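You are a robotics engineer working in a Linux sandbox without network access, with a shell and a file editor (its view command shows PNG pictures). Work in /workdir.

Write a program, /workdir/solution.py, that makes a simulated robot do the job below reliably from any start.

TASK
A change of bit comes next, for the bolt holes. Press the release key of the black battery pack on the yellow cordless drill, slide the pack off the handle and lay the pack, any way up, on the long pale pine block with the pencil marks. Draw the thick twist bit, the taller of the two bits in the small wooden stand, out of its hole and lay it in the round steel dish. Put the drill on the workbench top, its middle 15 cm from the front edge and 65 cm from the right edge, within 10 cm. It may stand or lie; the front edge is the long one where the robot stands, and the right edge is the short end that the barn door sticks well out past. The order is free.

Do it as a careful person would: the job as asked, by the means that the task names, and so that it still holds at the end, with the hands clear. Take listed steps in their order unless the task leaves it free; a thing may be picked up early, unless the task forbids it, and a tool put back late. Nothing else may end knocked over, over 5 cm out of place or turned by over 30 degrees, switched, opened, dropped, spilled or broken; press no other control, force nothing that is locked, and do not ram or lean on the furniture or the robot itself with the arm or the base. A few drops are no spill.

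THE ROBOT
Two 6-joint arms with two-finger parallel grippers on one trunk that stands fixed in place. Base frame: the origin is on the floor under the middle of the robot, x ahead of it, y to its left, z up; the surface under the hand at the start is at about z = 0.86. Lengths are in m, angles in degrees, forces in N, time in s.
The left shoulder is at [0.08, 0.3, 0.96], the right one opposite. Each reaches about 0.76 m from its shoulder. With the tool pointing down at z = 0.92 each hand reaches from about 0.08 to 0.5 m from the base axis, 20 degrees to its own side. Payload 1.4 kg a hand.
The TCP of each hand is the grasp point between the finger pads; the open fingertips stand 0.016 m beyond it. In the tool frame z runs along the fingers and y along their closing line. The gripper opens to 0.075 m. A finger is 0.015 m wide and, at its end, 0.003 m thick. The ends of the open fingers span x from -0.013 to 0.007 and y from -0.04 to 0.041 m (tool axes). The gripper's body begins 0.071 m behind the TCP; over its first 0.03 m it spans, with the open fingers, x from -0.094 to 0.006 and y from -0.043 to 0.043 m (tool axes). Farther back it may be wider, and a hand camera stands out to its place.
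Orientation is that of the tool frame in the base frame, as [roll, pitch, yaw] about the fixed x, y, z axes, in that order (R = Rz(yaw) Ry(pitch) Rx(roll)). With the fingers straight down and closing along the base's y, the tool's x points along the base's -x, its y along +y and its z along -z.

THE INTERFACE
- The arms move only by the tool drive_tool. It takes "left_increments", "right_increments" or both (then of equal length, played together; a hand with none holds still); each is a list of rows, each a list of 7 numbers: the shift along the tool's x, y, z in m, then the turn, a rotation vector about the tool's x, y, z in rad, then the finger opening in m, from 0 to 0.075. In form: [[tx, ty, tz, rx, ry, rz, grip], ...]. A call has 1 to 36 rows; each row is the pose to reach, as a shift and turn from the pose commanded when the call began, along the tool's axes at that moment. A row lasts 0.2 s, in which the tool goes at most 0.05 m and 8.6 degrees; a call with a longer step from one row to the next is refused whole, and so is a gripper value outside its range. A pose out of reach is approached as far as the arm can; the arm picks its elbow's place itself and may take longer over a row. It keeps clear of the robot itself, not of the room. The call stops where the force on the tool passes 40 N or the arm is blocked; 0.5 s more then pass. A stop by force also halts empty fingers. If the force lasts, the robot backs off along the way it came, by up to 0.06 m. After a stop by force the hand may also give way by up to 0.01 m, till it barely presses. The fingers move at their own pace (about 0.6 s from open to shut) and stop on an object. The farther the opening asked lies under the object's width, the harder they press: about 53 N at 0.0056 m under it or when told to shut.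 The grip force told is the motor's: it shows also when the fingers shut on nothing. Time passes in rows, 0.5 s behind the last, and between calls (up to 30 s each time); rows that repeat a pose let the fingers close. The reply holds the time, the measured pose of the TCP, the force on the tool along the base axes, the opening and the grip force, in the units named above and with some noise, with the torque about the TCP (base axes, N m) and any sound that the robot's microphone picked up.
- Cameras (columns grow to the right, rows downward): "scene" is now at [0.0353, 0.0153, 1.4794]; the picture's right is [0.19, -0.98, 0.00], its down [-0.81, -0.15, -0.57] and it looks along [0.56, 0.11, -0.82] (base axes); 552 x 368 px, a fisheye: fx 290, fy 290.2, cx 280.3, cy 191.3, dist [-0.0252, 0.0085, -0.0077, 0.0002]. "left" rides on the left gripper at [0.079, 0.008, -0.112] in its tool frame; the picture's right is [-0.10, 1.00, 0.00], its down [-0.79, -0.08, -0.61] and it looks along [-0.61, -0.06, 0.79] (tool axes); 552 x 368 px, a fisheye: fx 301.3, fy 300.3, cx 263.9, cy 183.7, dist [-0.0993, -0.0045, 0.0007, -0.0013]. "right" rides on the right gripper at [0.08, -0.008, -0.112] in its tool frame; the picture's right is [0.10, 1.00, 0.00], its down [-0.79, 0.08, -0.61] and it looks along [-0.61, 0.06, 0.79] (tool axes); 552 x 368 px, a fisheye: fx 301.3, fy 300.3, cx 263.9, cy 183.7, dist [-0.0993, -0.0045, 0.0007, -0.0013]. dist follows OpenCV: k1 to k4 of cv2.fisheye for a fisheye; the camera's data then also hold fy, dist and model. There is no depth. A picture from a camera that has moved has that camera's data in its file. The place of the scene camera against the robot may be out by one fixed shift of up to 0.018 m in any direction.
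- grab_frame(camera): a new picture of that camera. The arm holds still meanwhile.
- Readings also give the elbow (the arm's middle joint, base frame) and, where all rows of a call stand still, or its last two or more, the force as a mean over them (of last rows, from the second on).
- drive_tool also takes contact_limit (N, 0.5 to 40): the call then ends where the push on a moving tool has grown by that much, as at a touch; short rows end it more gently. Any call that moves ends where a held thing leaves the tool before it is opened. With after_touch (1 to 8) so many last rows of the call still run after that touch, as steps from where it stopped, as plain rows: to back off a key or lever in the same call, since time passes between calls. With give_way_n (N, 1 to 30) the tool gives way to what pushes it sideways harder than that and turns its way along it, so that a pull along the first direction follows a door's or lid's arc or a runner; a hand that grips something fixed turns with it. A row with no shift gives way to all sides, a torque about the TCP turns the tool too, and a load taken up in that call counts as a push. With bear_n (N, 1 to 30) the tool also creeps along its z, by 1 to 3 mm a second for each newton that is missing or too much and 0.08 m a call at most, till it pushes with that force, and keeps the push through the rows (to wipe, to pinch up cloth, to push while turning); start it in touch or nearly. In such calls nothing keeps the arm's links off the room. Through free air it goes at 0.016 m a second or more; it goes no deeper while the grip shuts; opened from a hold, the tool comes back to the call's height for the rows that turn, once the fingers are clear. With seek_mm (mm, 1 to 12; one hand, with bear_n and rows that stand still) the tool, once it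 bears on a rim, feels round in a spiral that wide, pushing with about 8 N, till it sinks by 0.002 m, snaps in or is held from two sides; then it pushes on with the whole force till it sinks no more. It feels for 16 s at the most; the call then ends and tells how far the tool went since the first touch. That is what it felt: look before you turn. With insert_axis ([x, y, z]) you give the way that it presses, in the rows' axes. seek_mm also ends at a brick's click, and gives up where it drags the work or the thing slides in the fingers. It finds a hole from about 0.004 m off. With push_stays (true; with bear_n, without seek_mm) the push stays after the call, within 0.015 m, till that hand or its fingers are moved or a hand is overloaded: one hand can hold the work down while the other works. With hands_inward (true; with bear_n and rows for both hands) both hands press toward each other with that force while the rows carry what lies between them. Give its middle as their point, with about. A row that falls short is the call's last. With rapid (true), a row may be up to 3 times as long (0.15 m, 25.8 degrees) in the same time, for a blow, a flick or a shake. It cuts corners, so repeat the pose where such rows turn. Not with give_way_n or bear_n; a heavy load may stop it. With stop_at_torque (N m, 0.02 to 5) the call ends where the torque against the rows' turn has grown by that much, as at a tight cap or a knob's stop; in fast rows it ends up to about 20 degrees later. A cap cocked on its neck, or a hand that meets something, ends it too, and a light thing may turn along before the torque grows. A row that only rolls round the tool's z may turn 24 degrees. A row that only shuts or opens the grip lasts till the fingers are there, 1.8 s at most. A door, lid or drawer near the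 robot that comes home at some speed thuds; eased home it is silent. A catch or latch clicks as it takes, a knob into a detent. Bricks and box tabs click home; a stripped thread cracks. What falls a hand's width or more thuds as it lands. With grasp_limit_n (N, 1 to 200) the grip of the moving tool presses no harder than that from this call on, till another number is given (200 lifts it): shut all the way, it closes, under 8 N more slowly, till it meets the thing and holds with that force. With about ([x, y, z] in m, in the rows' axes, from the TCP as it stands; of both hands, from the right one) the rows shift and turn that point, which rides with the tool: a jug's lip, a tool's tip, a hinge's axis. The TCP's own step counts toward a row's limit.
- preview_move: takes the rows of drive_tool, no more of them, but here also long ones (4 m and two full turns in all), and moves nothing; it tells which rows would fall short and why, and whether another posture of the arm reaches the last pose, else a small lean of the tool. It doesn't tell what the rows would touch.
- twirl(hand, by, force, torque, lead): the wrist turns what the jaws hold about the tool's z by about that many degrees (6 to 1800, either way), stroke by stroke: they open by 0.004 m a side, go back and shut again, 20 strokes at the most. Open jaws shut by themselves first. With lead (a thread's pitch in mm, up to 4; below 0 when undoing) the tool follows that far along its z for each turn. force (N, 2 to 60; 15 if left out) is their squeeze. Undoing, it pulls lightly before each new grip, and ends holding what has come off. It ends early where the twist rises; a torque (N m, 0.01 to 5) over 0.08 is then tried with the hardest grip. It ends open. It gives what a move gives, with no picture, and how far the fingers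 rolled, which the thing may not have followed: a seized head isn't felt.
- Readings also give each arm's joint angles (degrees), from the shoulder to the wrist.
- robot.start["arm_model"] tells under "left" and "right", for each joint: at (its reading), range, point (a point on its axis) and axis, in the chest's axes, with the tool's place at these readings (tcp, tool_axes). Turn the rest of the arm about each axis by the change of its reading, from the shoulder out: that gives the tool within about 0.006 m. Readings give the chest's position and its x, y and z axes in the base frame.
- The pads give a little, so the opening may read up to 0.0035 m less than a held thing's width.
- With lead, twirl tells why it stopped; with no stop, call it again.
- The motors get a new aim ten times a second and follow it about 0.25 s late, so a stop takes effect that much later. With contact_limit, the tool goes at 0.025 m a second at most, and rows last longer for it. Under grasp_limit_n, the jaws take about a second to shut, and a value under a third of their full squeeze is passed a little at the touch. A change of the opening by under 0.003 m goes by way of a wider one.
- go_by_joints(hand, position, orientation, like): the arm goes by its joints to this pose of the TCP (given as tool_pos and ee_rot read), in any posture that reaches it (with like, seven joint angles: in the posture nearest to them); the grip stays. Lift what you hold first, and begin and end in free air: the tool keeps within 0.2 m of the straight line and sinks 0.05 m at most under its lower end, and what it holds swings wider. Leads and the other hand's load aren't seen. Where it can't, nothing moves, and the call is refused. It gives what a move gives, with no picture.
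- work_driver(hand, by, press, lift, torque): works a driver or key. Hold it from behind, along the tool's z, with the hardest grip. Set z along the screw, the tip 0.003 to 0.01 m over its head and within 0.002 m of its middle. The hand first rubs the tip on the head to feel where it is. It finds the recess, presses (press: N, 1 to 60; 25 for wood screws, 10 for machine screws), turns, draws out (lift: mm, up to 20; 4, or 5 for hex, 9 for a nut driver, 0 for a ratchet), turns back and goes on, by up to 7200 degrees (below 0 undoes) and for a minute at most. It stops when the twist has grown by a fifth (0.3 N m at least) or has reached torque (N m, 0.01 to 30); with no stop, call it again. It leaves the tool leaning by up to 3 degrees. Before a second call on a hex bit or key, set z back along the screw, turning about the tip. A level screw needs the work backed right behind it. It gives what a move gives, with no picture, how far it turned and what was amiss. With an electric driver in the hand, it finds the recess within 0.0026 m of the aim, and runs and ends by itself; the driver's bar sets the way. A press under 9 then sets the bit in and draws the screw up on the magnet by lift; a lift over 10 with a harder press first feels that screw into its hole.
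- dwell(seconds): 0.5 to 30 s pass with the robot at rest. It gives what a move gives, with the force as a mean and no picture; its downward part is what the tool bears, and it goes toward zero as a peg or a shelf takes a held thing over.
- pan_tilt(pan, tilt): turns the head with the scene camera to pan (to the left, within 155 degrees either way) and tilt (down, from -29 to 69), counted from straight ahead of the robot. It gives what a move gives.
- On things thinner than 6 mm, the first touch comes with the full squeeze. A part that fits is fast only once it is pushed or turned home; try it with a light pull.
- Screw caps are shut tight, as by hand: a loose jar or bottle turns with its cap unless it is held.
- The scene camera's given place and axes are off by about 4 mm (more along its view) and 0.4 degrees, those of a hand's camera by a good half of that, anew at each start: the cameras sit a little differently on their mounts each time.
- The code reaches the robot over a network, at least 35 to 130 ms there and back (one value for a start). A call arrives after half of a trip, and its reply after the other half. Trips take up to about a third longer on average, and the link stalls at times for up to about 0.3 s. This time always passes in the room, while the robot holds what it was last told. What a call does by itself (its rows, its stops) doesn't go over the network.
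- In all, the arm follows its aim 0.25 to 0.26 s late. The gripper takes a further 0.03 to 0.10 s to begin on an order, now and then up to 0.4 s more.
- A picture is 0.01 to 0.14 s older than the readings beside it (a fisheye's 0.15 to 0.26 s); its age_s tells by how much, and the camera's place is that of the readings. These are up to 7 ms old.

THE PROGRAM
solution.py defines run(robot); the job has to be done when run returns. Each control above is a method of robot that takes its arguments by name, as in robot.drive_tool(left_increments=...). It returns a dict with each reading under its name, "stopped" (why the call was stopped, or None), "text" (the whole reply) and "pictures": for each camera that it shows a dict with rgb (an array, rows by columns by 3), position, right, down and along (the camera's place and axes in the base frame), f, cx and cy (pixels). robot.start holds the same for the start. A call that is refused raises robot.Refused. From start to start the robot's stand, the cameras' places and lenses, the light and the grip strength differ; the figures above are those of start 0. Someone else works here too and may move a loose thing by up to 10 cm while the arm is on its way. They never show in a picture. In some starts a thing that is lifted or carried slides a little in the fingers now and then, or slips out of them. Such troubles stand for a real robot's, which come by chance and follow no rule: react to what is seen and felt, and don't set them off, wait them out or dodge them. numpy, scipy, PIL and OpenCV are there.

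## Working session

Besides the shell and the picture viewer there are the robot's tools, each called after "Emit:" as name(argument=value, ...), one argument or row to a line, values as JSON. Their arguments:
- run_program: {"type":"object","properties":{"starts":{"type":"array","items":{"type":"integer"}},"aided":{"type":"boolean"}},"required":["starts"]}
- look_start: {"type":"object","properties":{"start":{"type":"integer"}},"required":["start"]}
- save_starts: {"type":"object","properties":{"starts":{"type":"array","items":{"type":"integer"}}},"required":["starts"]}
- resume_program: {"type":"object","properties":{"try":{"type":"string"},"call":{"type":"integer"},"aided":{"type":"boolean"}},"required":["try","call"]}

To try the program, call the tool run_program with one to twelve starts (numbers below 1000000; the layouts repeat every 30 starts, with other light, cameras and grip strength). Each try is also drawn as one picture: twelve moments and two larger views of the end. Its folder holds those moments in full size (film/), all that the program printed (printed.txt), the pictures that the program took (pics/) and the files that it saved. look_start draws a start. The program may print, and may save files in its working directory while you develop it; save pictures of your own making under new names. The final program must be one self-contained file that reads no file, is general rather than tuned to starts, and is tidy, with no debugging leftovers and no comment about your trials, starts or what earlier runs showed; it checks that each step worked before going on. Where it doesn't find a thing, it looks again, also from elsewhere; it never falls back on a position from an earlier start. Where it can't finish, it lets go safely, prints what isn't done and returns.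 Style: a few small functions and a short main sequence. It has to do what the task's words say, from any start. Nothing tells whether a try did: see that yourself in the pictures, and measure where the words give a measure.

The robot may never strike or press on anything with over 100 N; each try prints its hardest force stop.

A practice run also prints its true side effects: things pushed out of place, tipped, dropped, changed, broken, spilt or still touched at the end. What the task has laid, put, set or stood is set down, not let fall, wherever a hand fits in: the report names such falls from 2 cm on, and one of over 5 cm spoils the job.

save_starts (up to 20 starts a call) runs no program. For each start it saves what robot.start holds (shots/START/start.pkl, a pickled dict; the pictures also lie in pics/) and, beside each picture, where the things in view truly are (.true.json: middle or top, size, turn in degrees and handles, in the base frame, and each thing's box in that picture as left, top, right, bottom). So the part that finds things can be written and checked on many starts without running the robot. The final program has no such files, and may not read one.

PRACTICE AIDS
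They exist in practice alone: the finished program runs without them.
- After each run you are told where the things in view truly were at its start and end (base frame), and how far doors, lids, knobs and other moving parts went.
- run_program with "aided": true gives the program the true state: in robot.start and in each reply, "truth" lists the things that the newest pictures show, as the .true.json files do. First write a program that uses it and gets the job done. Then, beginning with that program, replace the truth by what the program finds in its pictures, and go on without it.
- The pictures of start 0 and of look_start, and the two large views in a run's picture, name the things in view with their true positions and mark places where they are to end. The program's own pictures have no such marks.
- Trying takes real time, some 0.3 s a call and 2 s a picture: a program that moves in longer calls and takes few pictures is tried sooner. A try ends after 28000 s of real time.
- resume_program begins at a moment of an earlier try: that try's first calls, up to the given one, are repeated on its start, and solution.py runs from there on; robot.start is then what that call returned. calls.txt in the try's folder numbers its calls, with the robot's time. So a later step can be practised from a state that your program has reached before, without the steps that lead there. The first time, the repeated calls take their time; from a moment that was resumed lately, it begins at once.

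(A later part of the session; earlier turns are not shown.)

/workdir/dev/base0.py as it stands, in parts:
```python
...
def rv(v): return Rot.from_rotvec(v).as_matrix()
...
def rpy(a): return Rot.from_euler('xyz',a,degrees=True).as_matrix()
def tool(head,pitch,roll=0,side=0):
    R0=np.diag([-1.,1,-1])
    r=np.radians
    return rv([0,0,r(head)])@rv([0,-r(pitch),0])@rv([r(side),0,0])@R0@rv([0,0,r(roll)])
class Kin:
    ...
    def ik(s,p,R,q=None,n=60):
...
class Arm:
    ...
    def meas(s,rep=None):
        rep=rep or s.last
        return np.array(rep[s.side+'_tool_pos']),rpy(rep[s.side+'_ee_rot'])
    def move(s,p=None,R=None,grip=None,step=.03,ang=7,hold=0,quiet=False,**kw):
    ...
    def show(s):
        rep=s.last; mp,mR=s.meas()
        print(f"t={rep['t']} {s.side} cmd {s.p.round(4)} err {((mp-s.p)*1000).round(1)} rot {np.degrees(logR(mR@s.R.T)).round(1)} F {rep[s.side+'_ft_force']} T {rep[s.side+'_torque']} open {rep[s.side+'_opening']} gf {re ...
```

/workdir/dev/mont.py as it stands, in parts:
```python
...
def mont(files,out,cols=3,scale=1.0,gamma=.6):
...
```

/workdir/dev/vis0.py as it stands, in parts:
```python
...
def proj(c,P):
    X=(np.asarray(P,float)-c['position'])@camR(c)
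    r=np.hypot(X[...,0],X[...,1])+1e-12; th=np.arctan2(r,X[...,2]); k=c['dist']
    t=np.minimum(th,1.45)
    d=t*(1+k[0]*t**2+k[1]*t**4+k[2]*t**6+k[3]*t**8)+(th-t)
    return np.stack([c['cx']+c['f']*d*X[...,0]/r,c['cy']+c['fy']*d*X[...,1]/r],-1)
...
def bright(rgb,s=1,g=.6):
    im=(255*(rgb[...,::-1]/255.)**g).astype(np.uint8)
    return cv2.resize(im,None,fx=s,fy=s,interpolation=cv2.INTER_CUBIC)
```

View /workdir/pics/m.png

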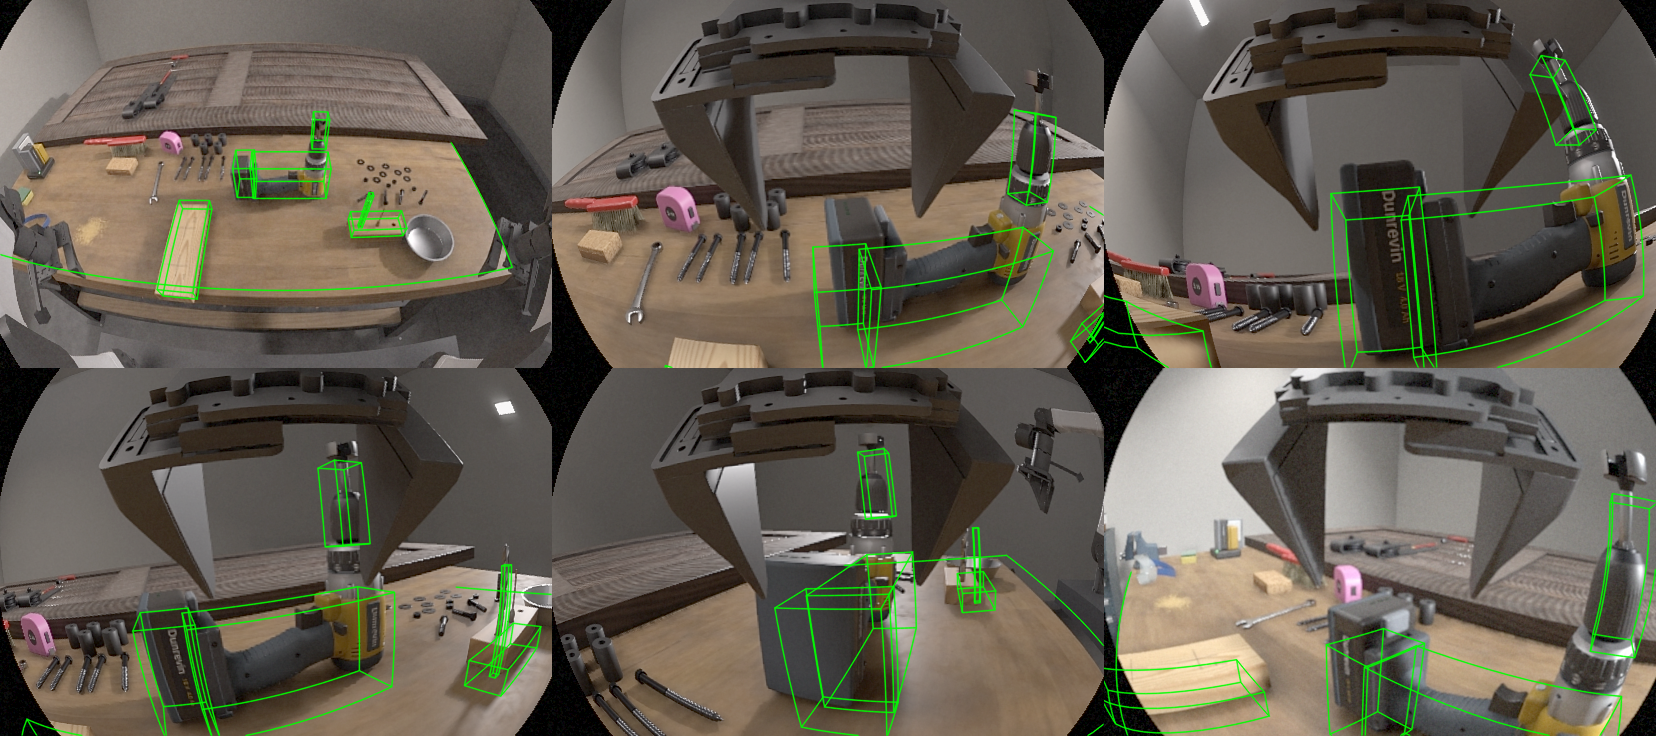

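```bash
cd /workdir/dev; cat >> base0.py <<'EOF'
    def settle(s,p,R=None,n=2,tol=.0015,**kw):
        p=np.array(p,float); R=s.R if R is None else R
        s.move(p,R,hold=1,quiet=True,**kw)
        for _ in range(n):
            mp,mR=s.meas()
            if np.linalg.norm(p-mp)<tol: break
            s.move(s.p+p-mp,R@mR.T@s.R,hold=1,quiet=True)
        print('   settled',((s.meas()[0]-p)*1000).round(1)); s.show()
class Dev:
    def __init__(s,robot): s.r=robot; s.log=[]; s.T={}
    def snap(s,c,wait=True):
        d=s.r.dwell(seconds=.5)
        r=s.r.grab_frame(camera=c); r['read']={k:v for k,v in d.items() if k not in('truth','text')}; s.log.append(r)
        s.T.update({t['name']:t for t in r.get('truth',[])})
        pickle.dump(s.log,open('log.pkl','wb'))
        return r
    def pos(s,n): return np.array(s.T[n]['centre'])
    def tell(s,rep,*names):
        for t in rep.get('truth',[]):
            if t['name'] in names: print('      ',t['name'],t['centre'],t.get('yaw'),t.get('tilt'),t.get('now'))
        extra=[l for l in rep['text'].split('\n') if not l.startswith(('t:','left_','right_','chest','head','left joints','right joints','taken'))]
        if extra: print('      ',extra)
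PK='black battery pack'; DR='cordless drill'; KEY=PK+' release key'; BIT='3/8 inch twist bit'; DISH='steel parts dish'; BLK='pine test block'
EOF
cat > e2.py <<'EOF'
def run(robot):
    L=Arm(robot,'left'); Rr=Arm(robot,'right'); D=Dev(robot)
    L.move(L.p+[0,0,.08]); Rr.move(Rr.p+[0,0,.08])
    L.move([.22,.45,1.05],tool(30,25)); Rr.move([.22,-.45,1.05],tool(-30,25))
    robot.pan_tilt(pan=0,tilt=48); D.snap('scene')
    pk=D.pos(PK)
    R=tool(0,45 if pk[0]<.7 else 58)
    g=pk+[-.003,0,.053]
    L.settle(g+[-.1,0,.08],R); D.snap('left')
    L.settle(g+[0,0,.04],R); D.snap('left')
    L.settle(g,R,step=.01); D.snap('left')
    r=L.move(grip=0,hold=3); D.tell(r,PK,DR,KEY); D.snap('left'); D.snap('scene')
    for i in range(10):
        r=L.move(L.p+[0,0,.012],step=.006); D.tell(r,PK,DR,KEY)
        if i%3==2: D.snap('left')
    D.snap('scene')
EOF
cat base0.py e2.py > ../solution.py
```

```text
(no output)
```

Emit:
run_program(
  starts=[5],
  aided=true,
)

```text
start 5: the program ran to its end; ended at 44 s after 44 calls; force stops 0; side effects: battery is still touched; battery latch is still touched; picture: runs/005_start5/film.png
truly, at the start (base frame, m): cordless drill middle [0.62, -0.025, 0.918], turned -180.0 degrees; black battery pack middle [0.62, 0.099, 0.924], turned -180.0 degrees; pine test block middle [0.41, 0.24, 0.879], turned -90.0 degrees; 3/8 inch twist bit middle [0.48, -0.212, 0.933], turned 180.0 degrees; steel parts dish middle [0.435, -0.409, 0.88], turned 180.0 degrees; workbench top top [0.595, 0.24, 0.86], turned -180.0 degrees; bit stand middle [0.48, -0.26, 0.877], turned -90.0 degrees; 9/16 inch spanner middle [0.665, 0.395, 0.864], turned -172.0 degrees; hex bolt middle [0.603, -0.321, 0.866], turned 83.0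 degrees; hex bolt middle [0.602, -0.254, 0.866], turned -143.0 degrees; hex bolt middle [0.602, -0.373, 0.866], turned -109.0 degrees; hex bolt middle [0.582, -0.438, 0.888], turned -163.0 degrees; hex nut middle [0.651, -0.344, 0.864], turned -134.0 degrees; lag screw middle [0.718, 0.327, 0.866], turned -93.0 degrees; drill gear slider middle [0.62, -0.133, 0.916], slid to -0.0 (shut 0.0, open 0.012); hex nut middle [0.638, -0.432, 0.864], turned 180.0 degrees
truly, at the end (base frame, m): cordless drill middle [0.606, -0.016, 0.919], turned -180.0 degrees; black battery pack middle [0.605, 0.108, 0.928], turned -180.0 degrees; pine test block middle [0.41, 0.24, 0.879], turned -90.0 degrees; 3/8 inch twist bit middle [0.48, -0.212, 0.933], turned 180.0 degrees; steel parts dish middle [0.435, -0.409, 0.88], turned 180.0 degrees; workbench top top [0.595, 0.24, 0.86], turned -180.0 degrees; black battery pack release key middle [0.605, 0.089, 0.973], turned to 9.0 degrees (shut 0.0, open 9.0); drill trigger middle [0.606, -0.029, 0.936], slid to -0.0 (shut 0.0, open 0.009); drill direction switch middle [0.601, -0.052, 0.923], slid to 0.005 (shut -0.005, open 0.005); lag screw middle [0.718, 0.181, 0.866], turned -83.0 degrees; drill clutch collar middle [0.607, -0.089, 0.991], turned to 0.0 degrees (shut 0.0, open 240.0); lag screw middle [0.718, 0.228, 0.866], turned -90.0 degrees; drill chuck middle [0.607, -0.089, 1.03], turned to -0.0 degrees (shut 0.0, open 360.0); chuck sleeve middle [0.607, -0.089, 1.031], turned to 0.0 degrees (shut 0.0, open 180.0); lag screw middle [0.718, 0.251, 0.866], turned -85.0 degrees; 35 mm Forstner bit middle [0.607, -0.089, 1.074], turned -180.0 degrees
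truly, parts that move: drill gear slider slides from 0 (shut) to 12 (open) mm: -0 at the start, -0 to -0 on the way, -0 at the end; drill clutch collar turns from 0 (shut) to 240 (open) degrees: 0 at the start, 0 to 0 on the way, 0 at the end; drill chuck turns from 0 (shut) to 360 (open) degrees: 0 at the start, 0 to 0 on the way, -0 at the end; black battery pack release key turns from 0 (shut) to 9 (open) degrees: -0 at the start, -0 to 9 on the way, 9 at the end; drill trigger slides from 0 (shut) to 9 (open) mm: -0 at the start, -0 to -0 on the way, -0 at the end; chuck sleeve turns from 0 (shut) to 180 (open) degrees: 0 at the start, 0 to 0 on the way, 0 at the end; drill direction switch slides from -5 (shut) to 5 (open) mm: 5 at the start, 5 to 5 on the way, 5 at the end
65] err [ -0.7  -3.5 -52.6] rot [-0.3  3.5  1.3] F [6.2, -3.7, -6.6] T [-0.34, -0.33, 0.15] open 0.0496 gf 51.7
       cordless drill [0.608, -0.017, 0.919] -180.0 0 None
       black battery pack [0.607, 0.107, 0.927] -180.0 0 None
       black battery pack release key [0.608, 0.088, 0.973] None None 9.0
       ["left hand out of reach, approached as far as the arm can: row 2 (row 2: the arm can't take that pose from this posture; short by 0.005 m and 0.0 degrees)"]
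t=38.9 left cmd [0.6136 0.102  1.0585] err [ -2.6  -2.3 -69.4] rot [0.  4.4 1.2] F [4.5, -2.3, -7.9] T [-0.31, -0.34, 0.22] open 0.0496 gf 52.2
       cordless drill [0.608, -0.017, 0.919] -180.0 0 None
       black battery pack [0.608, 0.107, 0.927] -180.0 0 None
       black battery pack release key [0.608, 0.088, 0.973] None None 9.0
       ["left hand out of reach, approached as far as the arm can: row 2 (row 2: the arm can't take that pose from this posture; short by 0.005 m and 0.0 degrees)"]
t=39.9 left cmd [0.6136 0.102  1.0705] err [ -3.7  -2.6 -78.2] rot [-0.2  4.2  1.4] F [4.8, -2.3, -8.5] T [-0.35, -0.33, 0.23] open 0.0496 gf 51.7
       cordless drill [0.608, -0.017, 0.919] -180.0 0 None
       black battery pack [0.607, 0.107, 0.927] -180.0 0 None
       black battery pack release key [0.607, 0.088, 0.973] None None 9.0
       ["left hand out of reach, approached as far as the arm can: row 2 (row 2: the arm can't take that pose from this posture; short by 0.005 m and 0.0 degrees)"]
t=40.9 left cmd [0.6136 0.102  1.0825] err [ -4.9  -1.8 -88.4] rot [-0.2  4.4  1.4] F [4.3, -1.8, -8.0] T [-0.37, -0.29, 0.23] open 0.0496 gf 52.1
       cordless drill [0.606, -0.016, 0.919] -180.0 0 None
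       black battery pack [0.605, 0.108, 0.928] -180.0 0 None
       black battery pack release key [0.606, 0.089, 0.973] None None 9.0
       ["left hand out of reach, approached as far as the arm can: row 2 (row 2: the arm can't take that pose from this posture; short by 0.006 m and 0.0 degrees)"]
t=42.9 left cmd [0.6136 0.102  1.0945] err [  -5.4   -2.7 -100.4] rot [-0.2  4.4  1.4] F [3.9, -3.1, -9.6] T [-0.36, -0.32, 0.25] open 0.0496 gf 52.3
       cordless drill [0.606, -0.016, 0.919] -180.0 0 None
       black battery pack [0.605, 0.108, 0.928] -180.0 0 None
       black battery pack release key [0.605, 0.089, 0.973] None None 9.0
       ["left hand out of reach, approached as far as the arm can: row 1 (row 1: the arm can't take that pose from this posture; short by 0.003 m and 0.0 degrees)"]
```

```bash
cd /workdir; grep -v "^       [cb]" runs/005_start5/printed.txt | cut -c1-190 | head -22; cd dev; cat > k1.py <<'EOF'
from base0 import *
d=pickle.load(open('../shots/0/start.pkl','rb'))
K={s:Kin(d['arm_model'][s],np.array([0,0,.96])) for s in ['left','right']}
if __name__=='__main__':
  for z in [.89,.93,.97,1.02,1.07,1.12]:
    o=f'z={z} '
    for p in [-20,0,15,30,45,60,75,90]:
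        ok=[];q=None
        for x in np.arange(.3,.9,.01):
            q,g=K['left'].ik(np.array([x,.3,z]),tool(0,p),q)
            if g: ok.append(x-.06)
            else: q=None
        o+=f' p{p}: '+(f'{min(ok):.2f}-{max(ok):.2f}' if ok else '   none  ')
    print(o)
EOF
python3 k1.py
```

```text
t=1.2 left cmd [0.3814 0.4076 0.9663] err [-1.  -0.7 -6.8] rot [-0.3  0.8 -0. ] F [-1.7, -0.5, -2.8] T [-0.04, -0.05, 0.01] open 0.075 gf 0.1
t=2.4 right cmd [ 0.3073 -0.3001  0.9645] err [-2.4 -0.2 -3.2] rot [-0.1  0.8 -0. ] F [-4.2, 0.6, -3.1] T [-0.03, -0.06, -0.08] open 0.075 gf 0.0
t=4.4 left cmd [0.22 0.45 1.05] err [2.  1.3 2.5] rot [ 0.4  0.1 -0.1] F [1.7, 0.5, 1.1] T [0.09, 0.04, 0.12] open 0.075 gf 0.0
t=6.4 right cmd [ 0.22 -0.45  1.05] err [-1.   1.8 -3.6] rot [ 0.7  1.  -0.1] F [0.9, 1.8, -3.0] T [-0.09, 0.04, -0.06] open 0.075 gf 0.0
   settled [-0.8  0.4 -0.5]
t=13.9 left cmd [0.5181 0.0975 1.055 ] err [-1.9  1.9  1.5] rot [-0.8 -0.1  0.1] F [-3.6, 3.0, -3.1] T [-0.03, 0.04, 0.0] open 0.075 gf 0.0
   settled [ 1.7 -0.7  3.5]
t=18.7 left cmd [0.6189 0.1011 1.0148] err [-0.2 -2.8  5.7] rot [-0.4 -0.6  0.2] F [4.6, -2.0, 1.7] T [-0.03, 0.08, 0.02] open 0.075 gf 0.0
   settled [-0.1 -0.7  7.2]
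t=23.5 left cmd [0.6136 0.102  0.9745] err [ 3.3 -3.7  9.7] rot [-1.1 -1.8 -0. ] F [5.8, -2.2, 3.9] T [-0.12, 0.0, -0.04] open 0.075 gf 0.2
t=26.3 left cmd [0.6136 0.102  0.9745] err [ 2.4 -5.9  9.2] rot [-1.6 -1.5 -0.4] F [-0.8, 0.4, 0.8] T [-0.15, 0.15, -0.04] open 0.0498 gf 53.3
       ['heard: click']
t=29.9 left cmd [0.6136 0.102  0.9865] err [ 2.6 -5.8 -2.3] rot [-1.5 -0.6 -0.2] F [-8.1, 4.3, -5.4] T [-0.1, -0.33, 0.12] open 0.0498 gf 53.1
t=31.1 left cmd [0.6136 0.102  0.9985] err [  2.8  -5.7 -13.8] rot [-1.3  0.5  0.4] F [-8.4, 3.1, -8.1] T [-0.11, -0.39, 0.24] open 0.0498 gf 52.7
t=32.2 left cmd [0.6136 0.102  1.0105] err [  2.   -5.3 -24.3] rot [-1.   1.7  0.7] F [-13.0, 5.2, -12.2] T [-0.1, -0.46, 0.28] open 0.0496 gf 52.2
t=34.7 left cmd [0.6136 0.102  1.0225] err [  3.6  -5.2 -13.8] rot [-1.4  0.6  1. ] F [-7.9, 3.4, -9.0] T [-0.3, -0.44, 0.31] open 0.0496 gf 51.7
t=35.7 left cmd [0.6136 0.102  1.0345] err [ -0.4  -3.4 -41. ] rot [-0.3  3.3  1.2] F [0.7, -1.8, -6.6] T [-0.18, -0.42, 0.38] open 0.0496 gf 51.5
       ["left hand out of reach, approached as far as the arm can: row 2 (row 2: the arm can't take that pose from this posture; short by 0.004 m and 0.0 degrees)"]
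t=36.7 left cmd [0.6136 0.102  1.0465] err [ -0.7  -3.5 -52.6] rot [-0.3  3.5  1.3] F [6.2, -3.7, -6.6] T [-0.34, -0.33, 0.15] open 0.0496 gf 51.7
       ["left hand out of reach, approached as far as the arm can: row 2 (row 2: the arm can't take that pose from this posture; short by 0.005 m and 0.0 degrees)"]
t=38.9 left cmd [0.6136 0.102  1.0585] err [ -2.6  -2.3 -69.4] rot [0.  4.4 1.2] F [4.5, -2.3, -7.9] T [-0.31, -0.34, 0.22] open 0.0496 gf 52.2
       ["left hand out of reach, approached as far as the arm can: row 2 (row 2: the arm can't take that pose from this posture; short by 0.005 m and 0.0 degrees)"]
z=0.89  p-20: 0.24-0.34 p0: 0.24-0.45 p15: 0.24-0.52 p30: 0.24-0.59 p45: 0.24-0.65 p60: 0.24-0.71 p75: 0.32-0.75 p90: 0.48-0.77
z=0.93  p-20: 0.24-0.29 p0: 0.24-0.43 p15: 0.24-0.50 p30: 0.24-0.57 p45: 0.24-0.64 p60: 0.24-0.70 p75: 0.29-0.75 p90: 0.39-0.77
z=0.97  p-20:    none   p0: 0.24-0.39 p15: 0.24-0.48 p30: 0.24-0.55 p45: 0.24-0.63 p60: 0.24-0.69 p75: 0.24-0.74 p90: 0.33-0.77
z=1.02  p-20:    none   p0: 0.24-0.31 p15: 0.24-0.44 p30: 0.24-0.52 p45: 0.24-0.60 p60: 0.24-0.67 p75: 0.24-0.73 p90: 0.24-0.76
z=1.07  p-20:    none   p0:    none   p15: 0.24-0.37 p30: 0.24-0.49 p45: 0.24-0.57 p60: 0.24-0.64 p75: 0.24-0.71 p90: 0.24-0.75
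z=1.12  p-20:    none   p0:    none   p15:    none   p30: 0.24-0.43 p45: 0.24-0.52 p60: 0.24-0.61 p75: 0.24-0.68 p90: 0.24-0.73
```

```bash
cd /workdir/dev; sed -i 's/R=tool(0,45 if pk\[0\]<.7 else 58)/R=tool(0,62)/; s/for i in range(10)/for i in range(9)/' e2.py; python3 - <<'EOF'
s=open('base0.py').read()
s=s.replace("""        for t in rep.get('truth',[]):
            if t['name'] in names: print('      ',t['name'],t['centre'],t.get('yaw'),t.get('tilt'),t.get('now'))
""","""        print('     ',*[f"{t['name'][-5:]} {t['centre']} {t.get('yaw','')} {t.get('tilt',t.get('now'))}" for t in rep.get('truth',[]) if t['name'] in names])
""")
open('base0.py','w').write(s)
EOF
cat base0.py e2.py > ../solution.py
```

```text
(no output)
```

Emit:
run_program(
  starts=[5],
  aided=true,
)

```text
start 5: the program ran to its end; ended at 45 s after 43 calls; force stops 0; side effects: battery is still touched; battery latch is still touched; picture: runs/006_start5/film.png
truly, at the start (base frame, m): cordless drill middle [0.62, -0.025, 0.918], turned -180.0 degrees; black battery pack middle [0.62, 0.099, 0.924], turned -180.0 degrees; pine test block middle [0.41, 0.24, 0.879], turned -90.0 degrees; 3/8 inch twist bit middle [0.48, -0.212, 0.933], turned 180.0 degrees; steel parts dish middle [0.435, -0.409, 0.88], turned 180.0 degrees; workbench top top [0.595, 0.24, 0.86], turned -180.0 degrees; bit stand middle [0.48, -0.26, 0.877], turned -90.0 degrees; 9/16 inch spanner middle [0.665, 0.395, 0.864], turned -172.0 degrees; hex bolt middle [0.603, -0.321, 0.866], turned 83.0 degrees; hex bolt middle [0.602, -0.254, 0.866], turned -143.0 degrees; hex bolt middle [0.602, -0.373, 0.866], turned -109.0 degrees; hex bolt middle [0.582, -0.438, 0.888], turned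 -163.0 degrees; hex nut middle [0.651, -0.344, 0.864], turned -134.0 degrees; lag screw middle [0.718, 0.327, 0.866], turned -93.0 degrees; drill gear slider middle [0.62, -0.133, 0.916], slid to -0.0 (shut 0.0, open 0.012); hex nut middle [0.638, -0.432, 0.864], turned 180.0 degrees
truly, at the end (base frame, m): cordless drill middle [0.599, -0.012, 0.926], turned -180.0 degrees; black battery pack middle [0.598, 0.112, 0.945], turned 178.0 degrees; pine test block middle [0.41, 0.24, 0.879], turned -90.0 degrees; 3/8 inch twist bit middle [0.48, -0.212, 0.933], turned 180.0 degrees; steel parts dish middle [0.435, -0.409, 0.88], turned 180.0 degrees; workbench top top [0.595, 0.24, 0.86], turned -180.0 degrees; black battery pack release key middle [0.598, 0.09, 0.989], turned to 9.0 degrees (shut 0.0, open 9.0); drill trigger middle [0.599, -0.027, 0.942], slid to -0.0 (shut 0.0, open 0.009); drill direction switch middle [0.594, -0.049, 0.928], slid to 0.005 (shut -0.005, open 0.005); lag screw middle [0.718, 0.181, 0.866], turned -83.0 degrees; drill clutch collar middle [0.6, -0.091, 0.993], turned to 0.0 degrees (shut 0.0, open 240.0); drill chuck middle [0.601, -0.094, 1.031], turned to 0.0 degrees (shut 0.0, open 360.0); chuck sleeve middle [0.601, -0.094, 1.032], turned to 0.0 degrees (shut 0.0, open 180.0); lag screw middle [0.718, 0.228, 0.866], turned -90.0 degrees; lag screw middle [0.718, 0.251, 0.866], turned -85.0 degrees; 35 mm Forstner bit middle [0.601, -0.097, 1.075], turned -180.0 degrees
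truly, parts that move: drill gear slider slides from 0 (shut) to 12 (open) mm: -0 at the start, -0 to -0 on the way, -0 at the end; drill clutch collar turns from 0 (shut) to 240 (open) degrees: 0 at the start, 0 to 0 on the way, 0 at the end; drill chuck turns from 0 (shut) to 360 (open) degrees: 0 at the start, 0 to 0 on the way, 0 at the end; black battery pack release key turns from 0 (shut) to 9 (open) degrees: -0 at the start, -0 to 9 on the way, 9 at the end; drill trigger slides from 0 (shut) to 9 (open) mm: -0 at the start, -0 to -0 on the way, -0 at the end; drill direction switch slides from -5 (shut) to 5 (open) mm: 5 at the start, 5 to 5 on the way, 5 at the end; chuck sleeve turns from 0 (shut) to 180 (open) degrees: 0 at the start, 0 to 0 on the way, 0 at the end
, 0.6] T [-0.29, -0.01, -0.04] open 0.0501 gf 53.3
      drill [0.62, -0.025, 0.918] -180.0 1  pack [0.62, 0.099, 0.924] -180.0 1 e key [0.62, 0.081, 0.97]  9.0
       ['heard: click']
t=30.1 left cmd [0.6165 0.1009 0.9741] err [ 3.  -4.7 10.5] rot [-2.2 -2.   0.1] F [0.5, -0.9, 0.1] T [-0.09, -0.3, 0.2] open 0.0501 gf 52.5
      drill [0.62, -0.025, 0.918] -180.0 1  pack [0.619, 0.099, 0.924] -180.0 1 e key [0.62, 0.081, 0.97]  9.0
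t=31.3 left cmd [0.6165 0.1009 0.9861] err [ 1.2 -3.7 -1. ] rot [-2.1 -1.2  0.4] F [-4.6, 1.7, -6.0] T [-0.11, -0.36, 0.34] open 0.0498 gf 52.2
      drill [0.618, -0.024, 0.918] -180.0 1  pack [0.618, 0.1, 0.924] -180.0 1 e key [0.618, 0.082, 0.97]  9.0
t=32.6 left cmd [0.6165 0.1009 0.9981] err [ -2.1  -2.4 -12. ] rot [-1.3  1.   0.3] F [-0.6, -0.8, -3.5] T [-0.34, -0.3, 0.14] open 0.0498 gf 52.0
      drill [0.616, -0.024, 0.918] -178.0 1  pack [0.612, 0.102, 0.924] 179.0 1 e key [0.613, 0.083, 0.97]  9.0
t=35.0 left cmd [0.6165 0.1009 1.0101] err [ -4.1  -2.8 -21.9] rot [-1.2  2.3  0.3] F [-7.2, 2.5, -8.6] T [-0.22, -0.36, 0.29] open 0.0498 gf 51.5
      drill [0.615, -0.023, 0.918] -178.0 0  pack [0.612, 0.102, 0.926] 179.0 0 e key [0.611, 0.084, 0.972]  9.0
t=36.2 left cmd [0.6165 0.1009 1.0221] err [ -7.   -1.3 -31.7] rot [-1.1  3.8  0.9] F [-5.7, 2.5, -9.9] T [-0.34, -0.41, 0.43] open 0.0498 gf 52.1
      drill [0.612, -0.022, 0.919] -178.0 0  pack [0.608, 0.104, 0.928] 179.0 0 e key [0.608, 0.085, 0.973]  9.0
t=37.4 left cmd [0.6165 0.1009 1.0341] err [ -9.1  -0.3 -40.2] rot [-0.5  5.   1. ] F [-6.9, 1.9, -9.9] T [-0.3, -0.52, 0.34] open 0.0498 gf 51.8
      drill [0.609, -0.02, 0.92] -179.0 1  pack [0.606, 0.106, 0.931] 179.0 1 e key [0.605, 0.086, 0.976]  9.0
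t=39.8 left cmd [0.6165 0.1009 1.0461] err [ -9.8   0.2 -48.5] rot [0.2 6.3 0.9] F [-5.9, 2.1, -11.3] T [-0.25, -0.48, 0.35] open 0.0496 gf 50.8
      drill [0.607, -0.018, 0.922] -179.0 2  pack [0.604, 0.107, 0.934] 178.0 2 e key [0.604, 0.087, 0.979]  9.0
t=41.0 left cmd [0.6165 0.1009 1.0581] err [-13.1   0.3 -54.7] rot [1.1 7.6 0.6] F [-6.2, 2.0, -14.4] T [-0.01, -0.49, 0.45] open 0.0496 gf 50.4
      drill [0.603, -0.015, 0.924] -179.0 3  pack [0.601, 0.109, 0.939] 178.0 3 e key [0.601, 0.088, 0.984]  9.0
t=42.2 left cmd [0.6165 0.1009 1.0701] err [-14.8   2.7 -61.6] rot [2.3 9.  0.3] F [-7.7, 3.0, -12.9] T [0.07, -0.44, 0.37] open 0.0496 gf 50.4
      drill [0.599, -0.012, 0.926] -179.0 5  pack [0.598, 0.112, 0.945] 178.0 5 e key [0.598, 0.09, 0.989]  9.0
```

```bash
cd /workdir/dev; cat > fit0.py <<'EOF'
from vis0 import *
from scipy.spatial import ConvexHull
rng=np.random.default_rng(0)
class Solid:
    def __init__(s,V,colour):
        s.V=np.array(V,float); s.colour=colour
        h=ConvexHull(s.V); s.planes=h.equations; E=[]
        for f,(tri,nb) in enumerate(zip(h.simplices,h.neighbors)):
            for k in range(3):
                if nb[k]>f and h.equations[f,:3]@h.equations[nb[k],:3]<.9999: E.append([tri[k-1],tri[k-2],f,nb[k]])
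        s.E=np.array(E)
    def rim(s,eye,step):
        front=s.planes@np.r_[eye,1]>0
        E=s.E[front[s.E[:,2]]!=front[s.E[:,3]]]
        a,d=s.V[E[:,0]],s.V[E[:,1]]-s.V[E[:,0]]
        if not len(E): return np.zeros((0,3)),np.zeros((0,3))
        l=np.linalg.norm(d,axis=1); c=np.cumsum(l); at=np.arange(step/2,c[-1],step); i=np.searchsorted(c,at)
        P=a[i]+d[i]*((c[i]-at)/l[i])[:,None]
        N=np.cross(d[i],P-eye); N/=np.linalg.norm(N,axis=1,keepdims=True)
        N*=np.sign(((P-s.V.mean(0))*N).sum(1))[:,None]
        return P,N
    def hit(s,eye,P):
        num=-(s.planes@np.r_[eye,1]); den=(P-eye)@s.planes[:,:3].T
        t=num/np.where(abs(den)<1e-12,1e-12,den)
        tin=np.where(den<0,t,-np.inf).max(1); tout=np.where(den>=0,t,np.inf).min(1)
        return np.where((tin<tout)&(tout>0),tin,np.inf)
def box(x,y,z,c): return Solid(list(itertools.product(x,y,z)),c)
def lathe(prof,c,at=(0,0),n=20):
    a=np.arange(n)*2*np.pi/n
    return Solid([[at[0]+r*np.cos(t),at[1]+r*np.sin(t),z] for z,r in prof for t in a],c)
def outline(model,eye,step):
    PP=[];NN=[]
    for s in model:
        P,N=s.rim(eye,step); keep=np.ones(len(P),bool)
        for o in model:
            if o is not s: keep&=o.hit(eye,P+.0015*N)>(1e3 if o.colour==s.colour else 1)
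        PP.append(P[keep]);NN.append(N[keep])
    return np.vstack(PP),np.vstack(NN)
def edge_maps(rgb,mask=None,blurs=(8,4,2,1)):
    im=cv2.GaussianBlur(np.log(rgb.astype(np.float32)+12),(0,0),1.)
    gx=cv2.Sobel(im,-1,1,0)/8; gy=cv2.Sobel(im,-1,0,1)/8
    xx=(gx*gx).sum(2); yy=(gy*gy).sum(2); xy=(gx*gy).sum(2)
    mag=np.sqrt(np.hypot(xx-yy,2*xy)); ang=.5*np.arctan2(2*xy,xx-yy)
    st=mag/(mag+.06)
    out={}
    base=[(st*np.cos(ang-k*np.pi/12)**16).astype(np.float32) for k in range(12)]
    if mask is not None: base=[np.where(mask,np.float32(.15),b) for b in base]
    for b in blurs:
        out[b]=np.array([cv2.GaussianBlur(cv2.dilate(m,cv2.getStructuringElement(2,(b+1,b+1))),(0,0),b*.6) if b>1 else m for m in base])
        out[b][:,[0,-1],:]=.15; out[b][:,:,[0,-1]]=.15
    return out
def anneal(score,spread,sched,n0=4000,n=500):
    x=rng.normal(size=(n0,len(spread))); x[0]=0; best=x[0]
    for b in sched:
        s=score(x*spread,best*spread,b)-.002*(x*x).sum(1)
        o=np.argsort(-s)[:n//6]; el=x[o]; best=el[0]
        pick=lambda: el[rng.integers(len(el),size=n)]
        x=np.vstack([el,pick()+rng.uniform(.1,.7,(n,1))*(pick()-pick())])
    return best*spread,s[o[0]]
def lookup(maps,c,P,N):
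    uv=proj(c,P); d=proj(c,P[:1]+.001*N[:1])-uv[:1]
    k=np.round(np.arctan2(d[...,1],d[...,0])*12/np.pi).astype(int)%12
    u=np.clip(uv[...,0]+.5,0,maps.shape[2]-1).astype(int); v=np.clip(uv[...,1]+.5,0,maps.shape[1]-1).astype(int)
    return maps[k,v,u].mean(-1)
def moved(c,x,piv):
    R=rv(x[3:]); c=dict(c); c['position']=piv+x[:3]+R@(c['position']-piv)
    for k in('right','down','along'): c[k]=R@c[k]
    return c
def calib(c,objs,piv,spread,extra=None):
    maps=edge_maps(c['rgb'])
    def score(X,best,b):
        eye=moved(c,best,piv)['position']; PP=[];NN=[]
        for m,R,t in objs:
            P,N=outline(m,R.T@(eye-t),np.linalg.norm(eye-t)*.02); PP.append(P@R.T+t); NN.append(N@R.T)
        P=np.vstack(PP);N=np.vstack(NN)
        Rs=Rot.from_rotvec(X[:,3:]).as_matrix()
        return lookup(maps[b],c,(P[None]-piv-X[:,None,:3])@Rs+piv,N[None]@Rs[:1])
    x,s=anneal(score,spread,[8]*5+[4]*6+[2]*8+[1]*12)
    return x,s
def overlay(im,c,objs,s=1):
    for m,R,t in objs:
        P,N=outline(m,R.T@(c['position']-t),np.linalg.norm(c['position']-t)*.012/s)
        for u in (proj(c,P@R.T+t)+.5)*s-.5: cv2.circle(im,tuple(np.round(u).astype(int)),0,(0,255,0),-1)
# drill frame: origin on the bench under the middle; y from head to pack
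DRILL=[box((-.037,.037),(.106,.149),(.009,.122),'dark'),box((-.034,.034),(.087,.106),(.003,.098),'dark'),
  lathe([(.02,.029),(.09,.029)],'yellow',(0,-.072)),lathe([(.12,.025),(.142,.025)],'dark2',(0,-.072)),lathe([(.15,.021),(.19,.021),(.205,.013)],'dark',(0,-.072)),
  lathe([(.205,.004),(.245,.004)],'steel',(0,-.072))]
BLOCK=[box((-.135,.135),(-.0445,.0445),(0,.038),'pale')]
STAND=[box((-.03,.03),(-.075,.075),(0,.034),'pale'),lathe([(.034,.0048),(.138,.0048)],'steel',(0,.048))]
def world(T):
    def at(n): return np.r_[T[n]['centre'][:2],.86]
    Rd=rv([-.02,0,0]); 
    return [(DRILL,Rd,at(DR)+[0,-.0012,0]),(BLOCK,np.eye(3),at(BLK)),(STAND,np.eye(3),at('bit stand'))]
EOF
cat > t1.py <<'EOF'
from fit0 import *; from mont import mont
log=pickle.load(open('../runs/004_start5/log.pkl','rb'))
T={t['name']:t for r in log for t in r['truth']}
ims=[];cams=[]
for r in log[:11]:
    (n,c),=r['pictures'].items(); t0=time.time()
    if n=='scene': piv=c['position']; sp=np.r_[[.01]*3,[.007]*3]
    else: piv=c['position']+.137*c['along']; sp=np.r_[[.01]*3,[.06]*3]
    x,s=calib(c,world(T),piv,sp); c2=moved(c,x,piv); cams.append(c2)
    print(n,(x[:3]*1000).round(1),np.degrees(x[3:]).round(1),round(s,3),round(time.time()-t0,1))
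    im=bright(c['rgb']); overlay(im,c2,world(T))
    ims.append(im if n=='scene' else im[::-1,::-1])
pickle.dump(cams,open('cams4.pkl','wb'))
mont([ims[i] for i in [1,3,4,5,7,9]],'../pics/m.png',3,1,1)
EOF
python3 t1.py
```

```text
scene [ 5.5 -3.7  3.9] [-0.3 -0.4  0. ] 0.538 0.8
left [ -8.1  12.7 -23.7] [ 1.6  7.6 -0.3] 0.271 1.2
left [ 2.2  7.7 -6.7] [-1.8 -1.9  0.9] 0.24 1.8
left [  0.5   7.  -15.9] [2.2 2.4 1.2] 0.222 1.8
left [  8.4   0.  -11.4] [2.2 6.8 2.1] 0.212 1.7
left [-7.  10.3 -8.2] [ 2.2  2.5 -0.2] 0.273 1.5
left [-7.5 10.2 -5.1] [-1.   2.7  0.2] 0.3 1.3
left [-20.4   9.9 -13.3] [1.  7.1 1.1] 0.29 1.7
scene [ 6.8 -6.1  5.1] [-0.1 -0.3  0.1] 0.516 0.8
right [ -0.2  -6.1 -20.5] [-2.6  4.9  0.9] 0.289 1.6
right [ 3.5 -2.7  4.8] [-0.9  1.3  0.3] 0.254 1.6
```

View /workdir/pics/m.png

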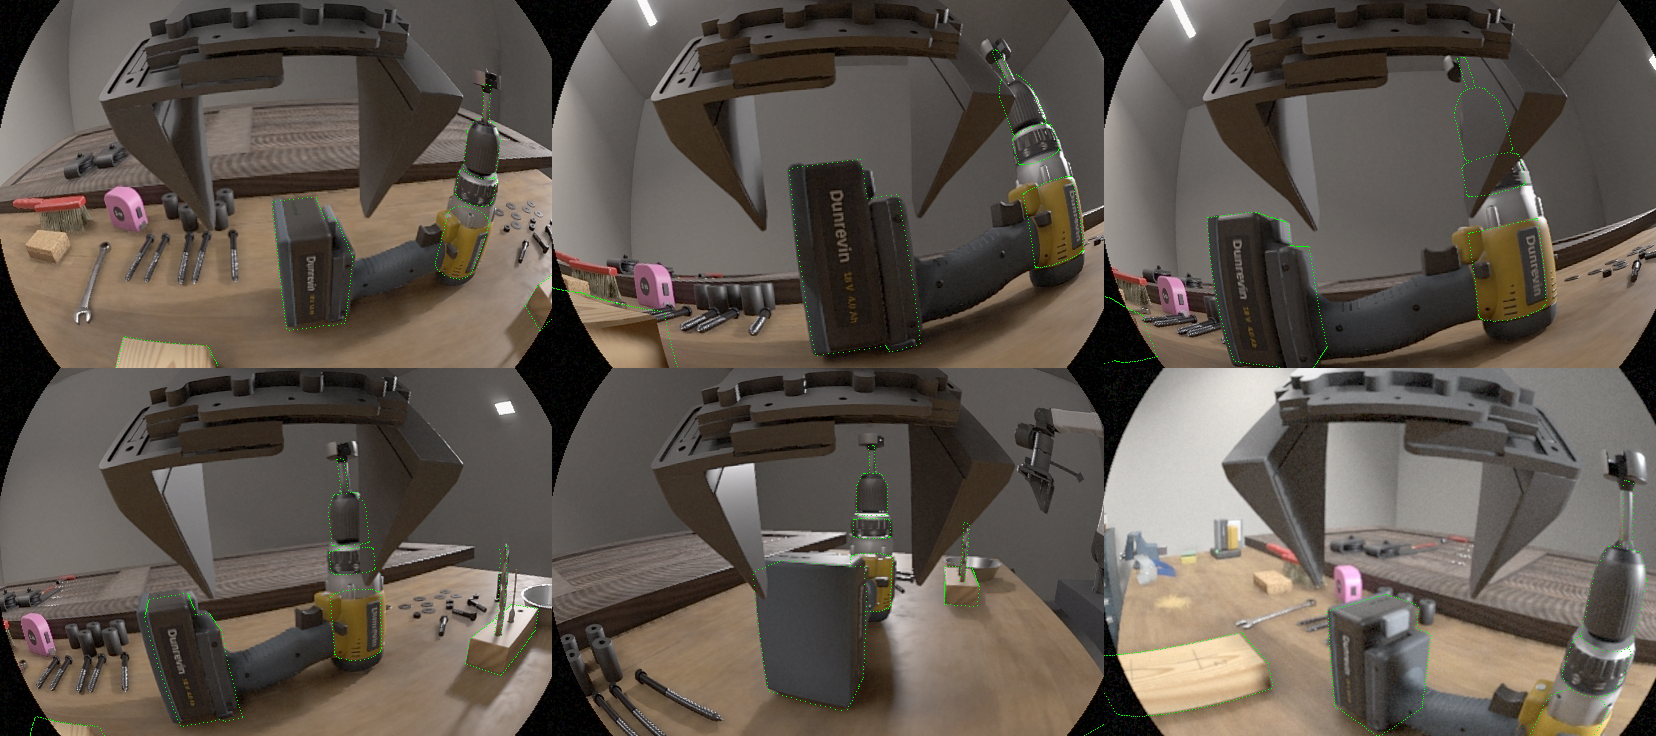

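```bash
cd /workdir/dev; cat > t2.py <<'EOF'
from fit0 import *
log=pickle.load(open('../runs/004_start5/log.pkl','rb'))
T={t['name']:t for r in log for t in r['truth']}
cams=pickle.load(open('cams4.pkl','rb'))
m,R,t=world(T)[0]
out=[]
for i in (4,5):
    c=cams[i]; S=3000
    y,z=np.meshgrid(.16-np.arange(int(.28*S))/S,.27-np.arange(int(.28*S))/S)
    P=np.stack([0*y,y,z],-1)@R.T+t
    uv=proj(c,P).astype(np.float32)
    im=cv2.remap(bright(c['rgb'],g=.5),uv[...,0],uv[...,1],cv2.INTER_CUBIC)
    for k in range(0,29,2):
        p=int(k*.01*S); cv2.line(im,(p,0),(p,2000),(0,140,0),1); cv2.putText(im,str(160-k*10),(p+2,12),0,.45,(0,255,255),1)
        p+=30; cv2.line(im,(0,p),(2000,p),(0,140,0),1); cv2.putText(im,str(260-k*10),(2,p-2),0,.45,(0,255,255),1)
    out.append(im); print(R.T@(c['position']-t))
cv2.imwrite('../pics/z.png',np.hstack(out))
EOF
python3 t2.py
```

```text
[-0.22029662  0.01932692  0.08822928]
[-0.27113042  0.12045836  0.17956258]
```

View /workdir/pics/z.png

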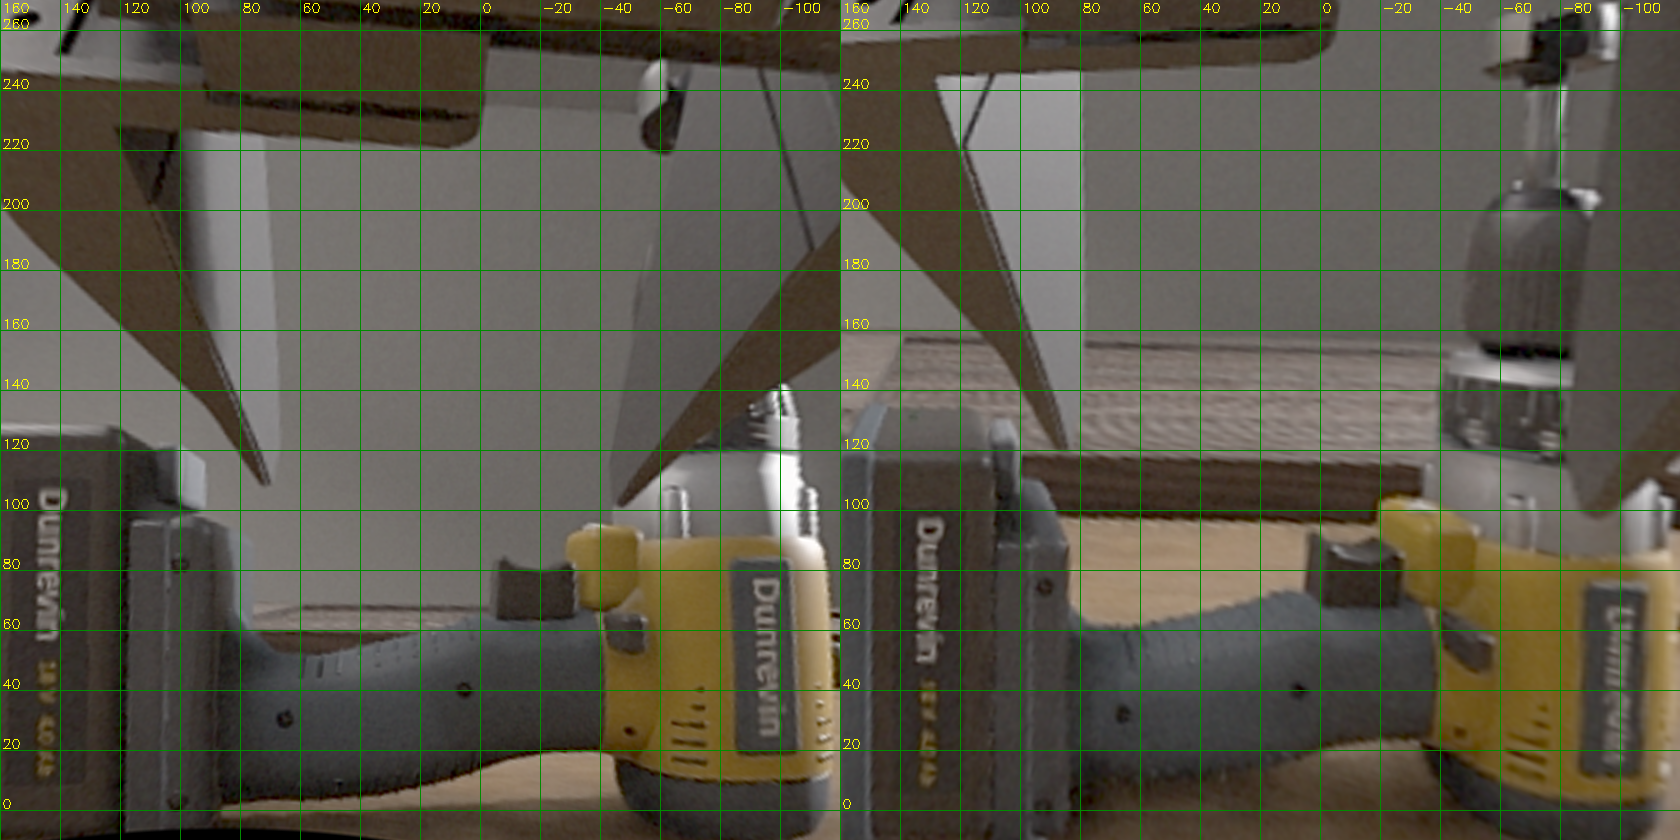

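```bash
cd /workdir/dev; cat > t3.py <<'EOF'
from fit0 import *
log=pickle.load(open('../runs/004_start5/log.pkl','rb'))
out=[]
for i in (10,14):
    c=log[i]['pictures']['right']; im=bright(c['rgb'][::-1,::-1],2,.5)[:520,160:1000].copy()
    for x in range(100,500,50): cv2.putText(im,str(x),(x*2-160,510),0,.45,(0,0,255),1); cv2.line(im,(x*2-160,0),(x*2-160,520),(0,140,0),1)
    for y in range(0,260,50): cv2.putText(im,str(y),(0,y*2+12),0,.45,(0,0,255),1); cv2.line(im,(0,y*2),(900,y*2),(0,140,0),1)
    out.append(im)
cv2.imwrite('../pics/z.png',np.hstack(out))
EOF
python3 t3.py
```

```text
(no output)
```

View /workdir/pics/z.png

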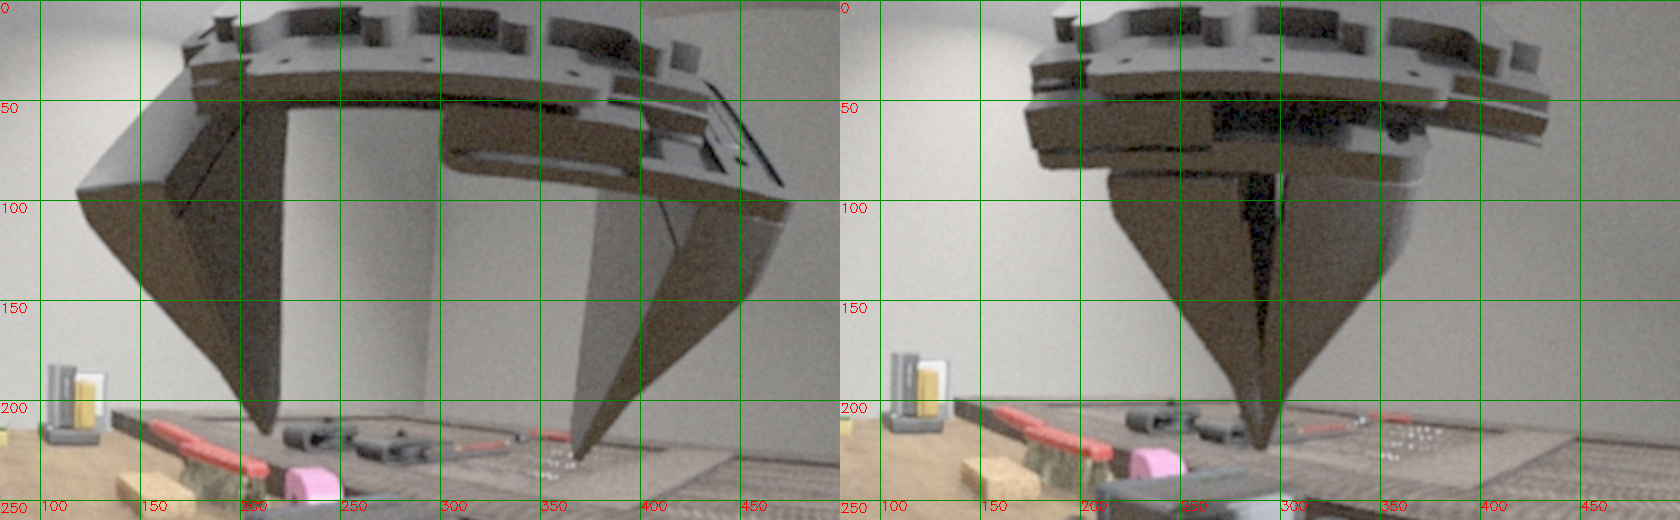

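```bash
cd /workdir/dev; cat > t4.py <<'EOF'
from fit0 import *
d=pickle.load(open('../shots/5/start.pkl','rb'))
c=dict(d['pictures']['right']); p=np.array(d['right_tool_pos']); R=rpy(d['right_ee_rot'])
c['position']=R.T@(c['position']-p)
for k in('right','down','along'): c[k]=R.T@c[k]
print(c['position'],c['along'])
from scipy.optimize import least_squares
def f(u,second=False): return np.array([551-((u[0]-840*second)/2+80),367-u[1]/2])
for n,sg,a,b in [('tipL',1,(266,435),(1260,450)),('tipR',-1,(577,460),(1264,450)),('cornerL',1,(77,190),(1108,176)),('cornerR',-1,(790,202),(1426,158)),('kneeR',-1,(750,290),(1400,252)),('knee2R',-1,(635,400),(1290,390)),('innerL',1,(163,183),(1240,176)),('backL',1,(278,400),(1262,412))]:
    r=least_squares(lambda X: np.r_[proj(c,X+[0,sg*.0375,0])-f(a),proj(c,X)-f(b,True)],[0,0,-.02]); print(n,r.x.round(4),r.fun.round(1))
for u in [(288,112),(278,400)]:
    v=ray(c,f(u)); print(c['position']+v*(.0375-c['position'][1])/v[1])
EOF
python3 t4.py
```

```text
[ 0.07990142 -0.00804269 -0.11211997] [-0.60929412  0.05840619  0.79077795]
tipL [ 0.0102 -0.0028  0.0101] [-0.  0.  0. -0.]
tipR [ 0.0084 -0.0036  0.013 ] [ 0.  -0.1 -0.   0.1]
cornerL [ 0.0088  0.0207 -0.0634] [ 0.1  0.6 -0.  -0.5]
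cornerR [ 0.0049 -0.0259 -0.0676] [-0.1  0.4  0.  -0.3]
kneeR [ 0.0058 -0.0248 -0.0482] [-0.5  3.   0.3 -2.7]
knee2R [ 0.0121 -0.0085 -0.0182] [ 0.1 -0.9 -0.1  0.9]
innerL [ 0.0104  0.0007 -0.0646] [ 0.1  1.4  0.1 -1.2]
backL [-0.003  -0.0021  0.0141] [-0.   0.2  0.  -0.2]
[-0.0536147   0.0375     -0.04208789]
[-0.00689167  0.0375      0.02012922]
```

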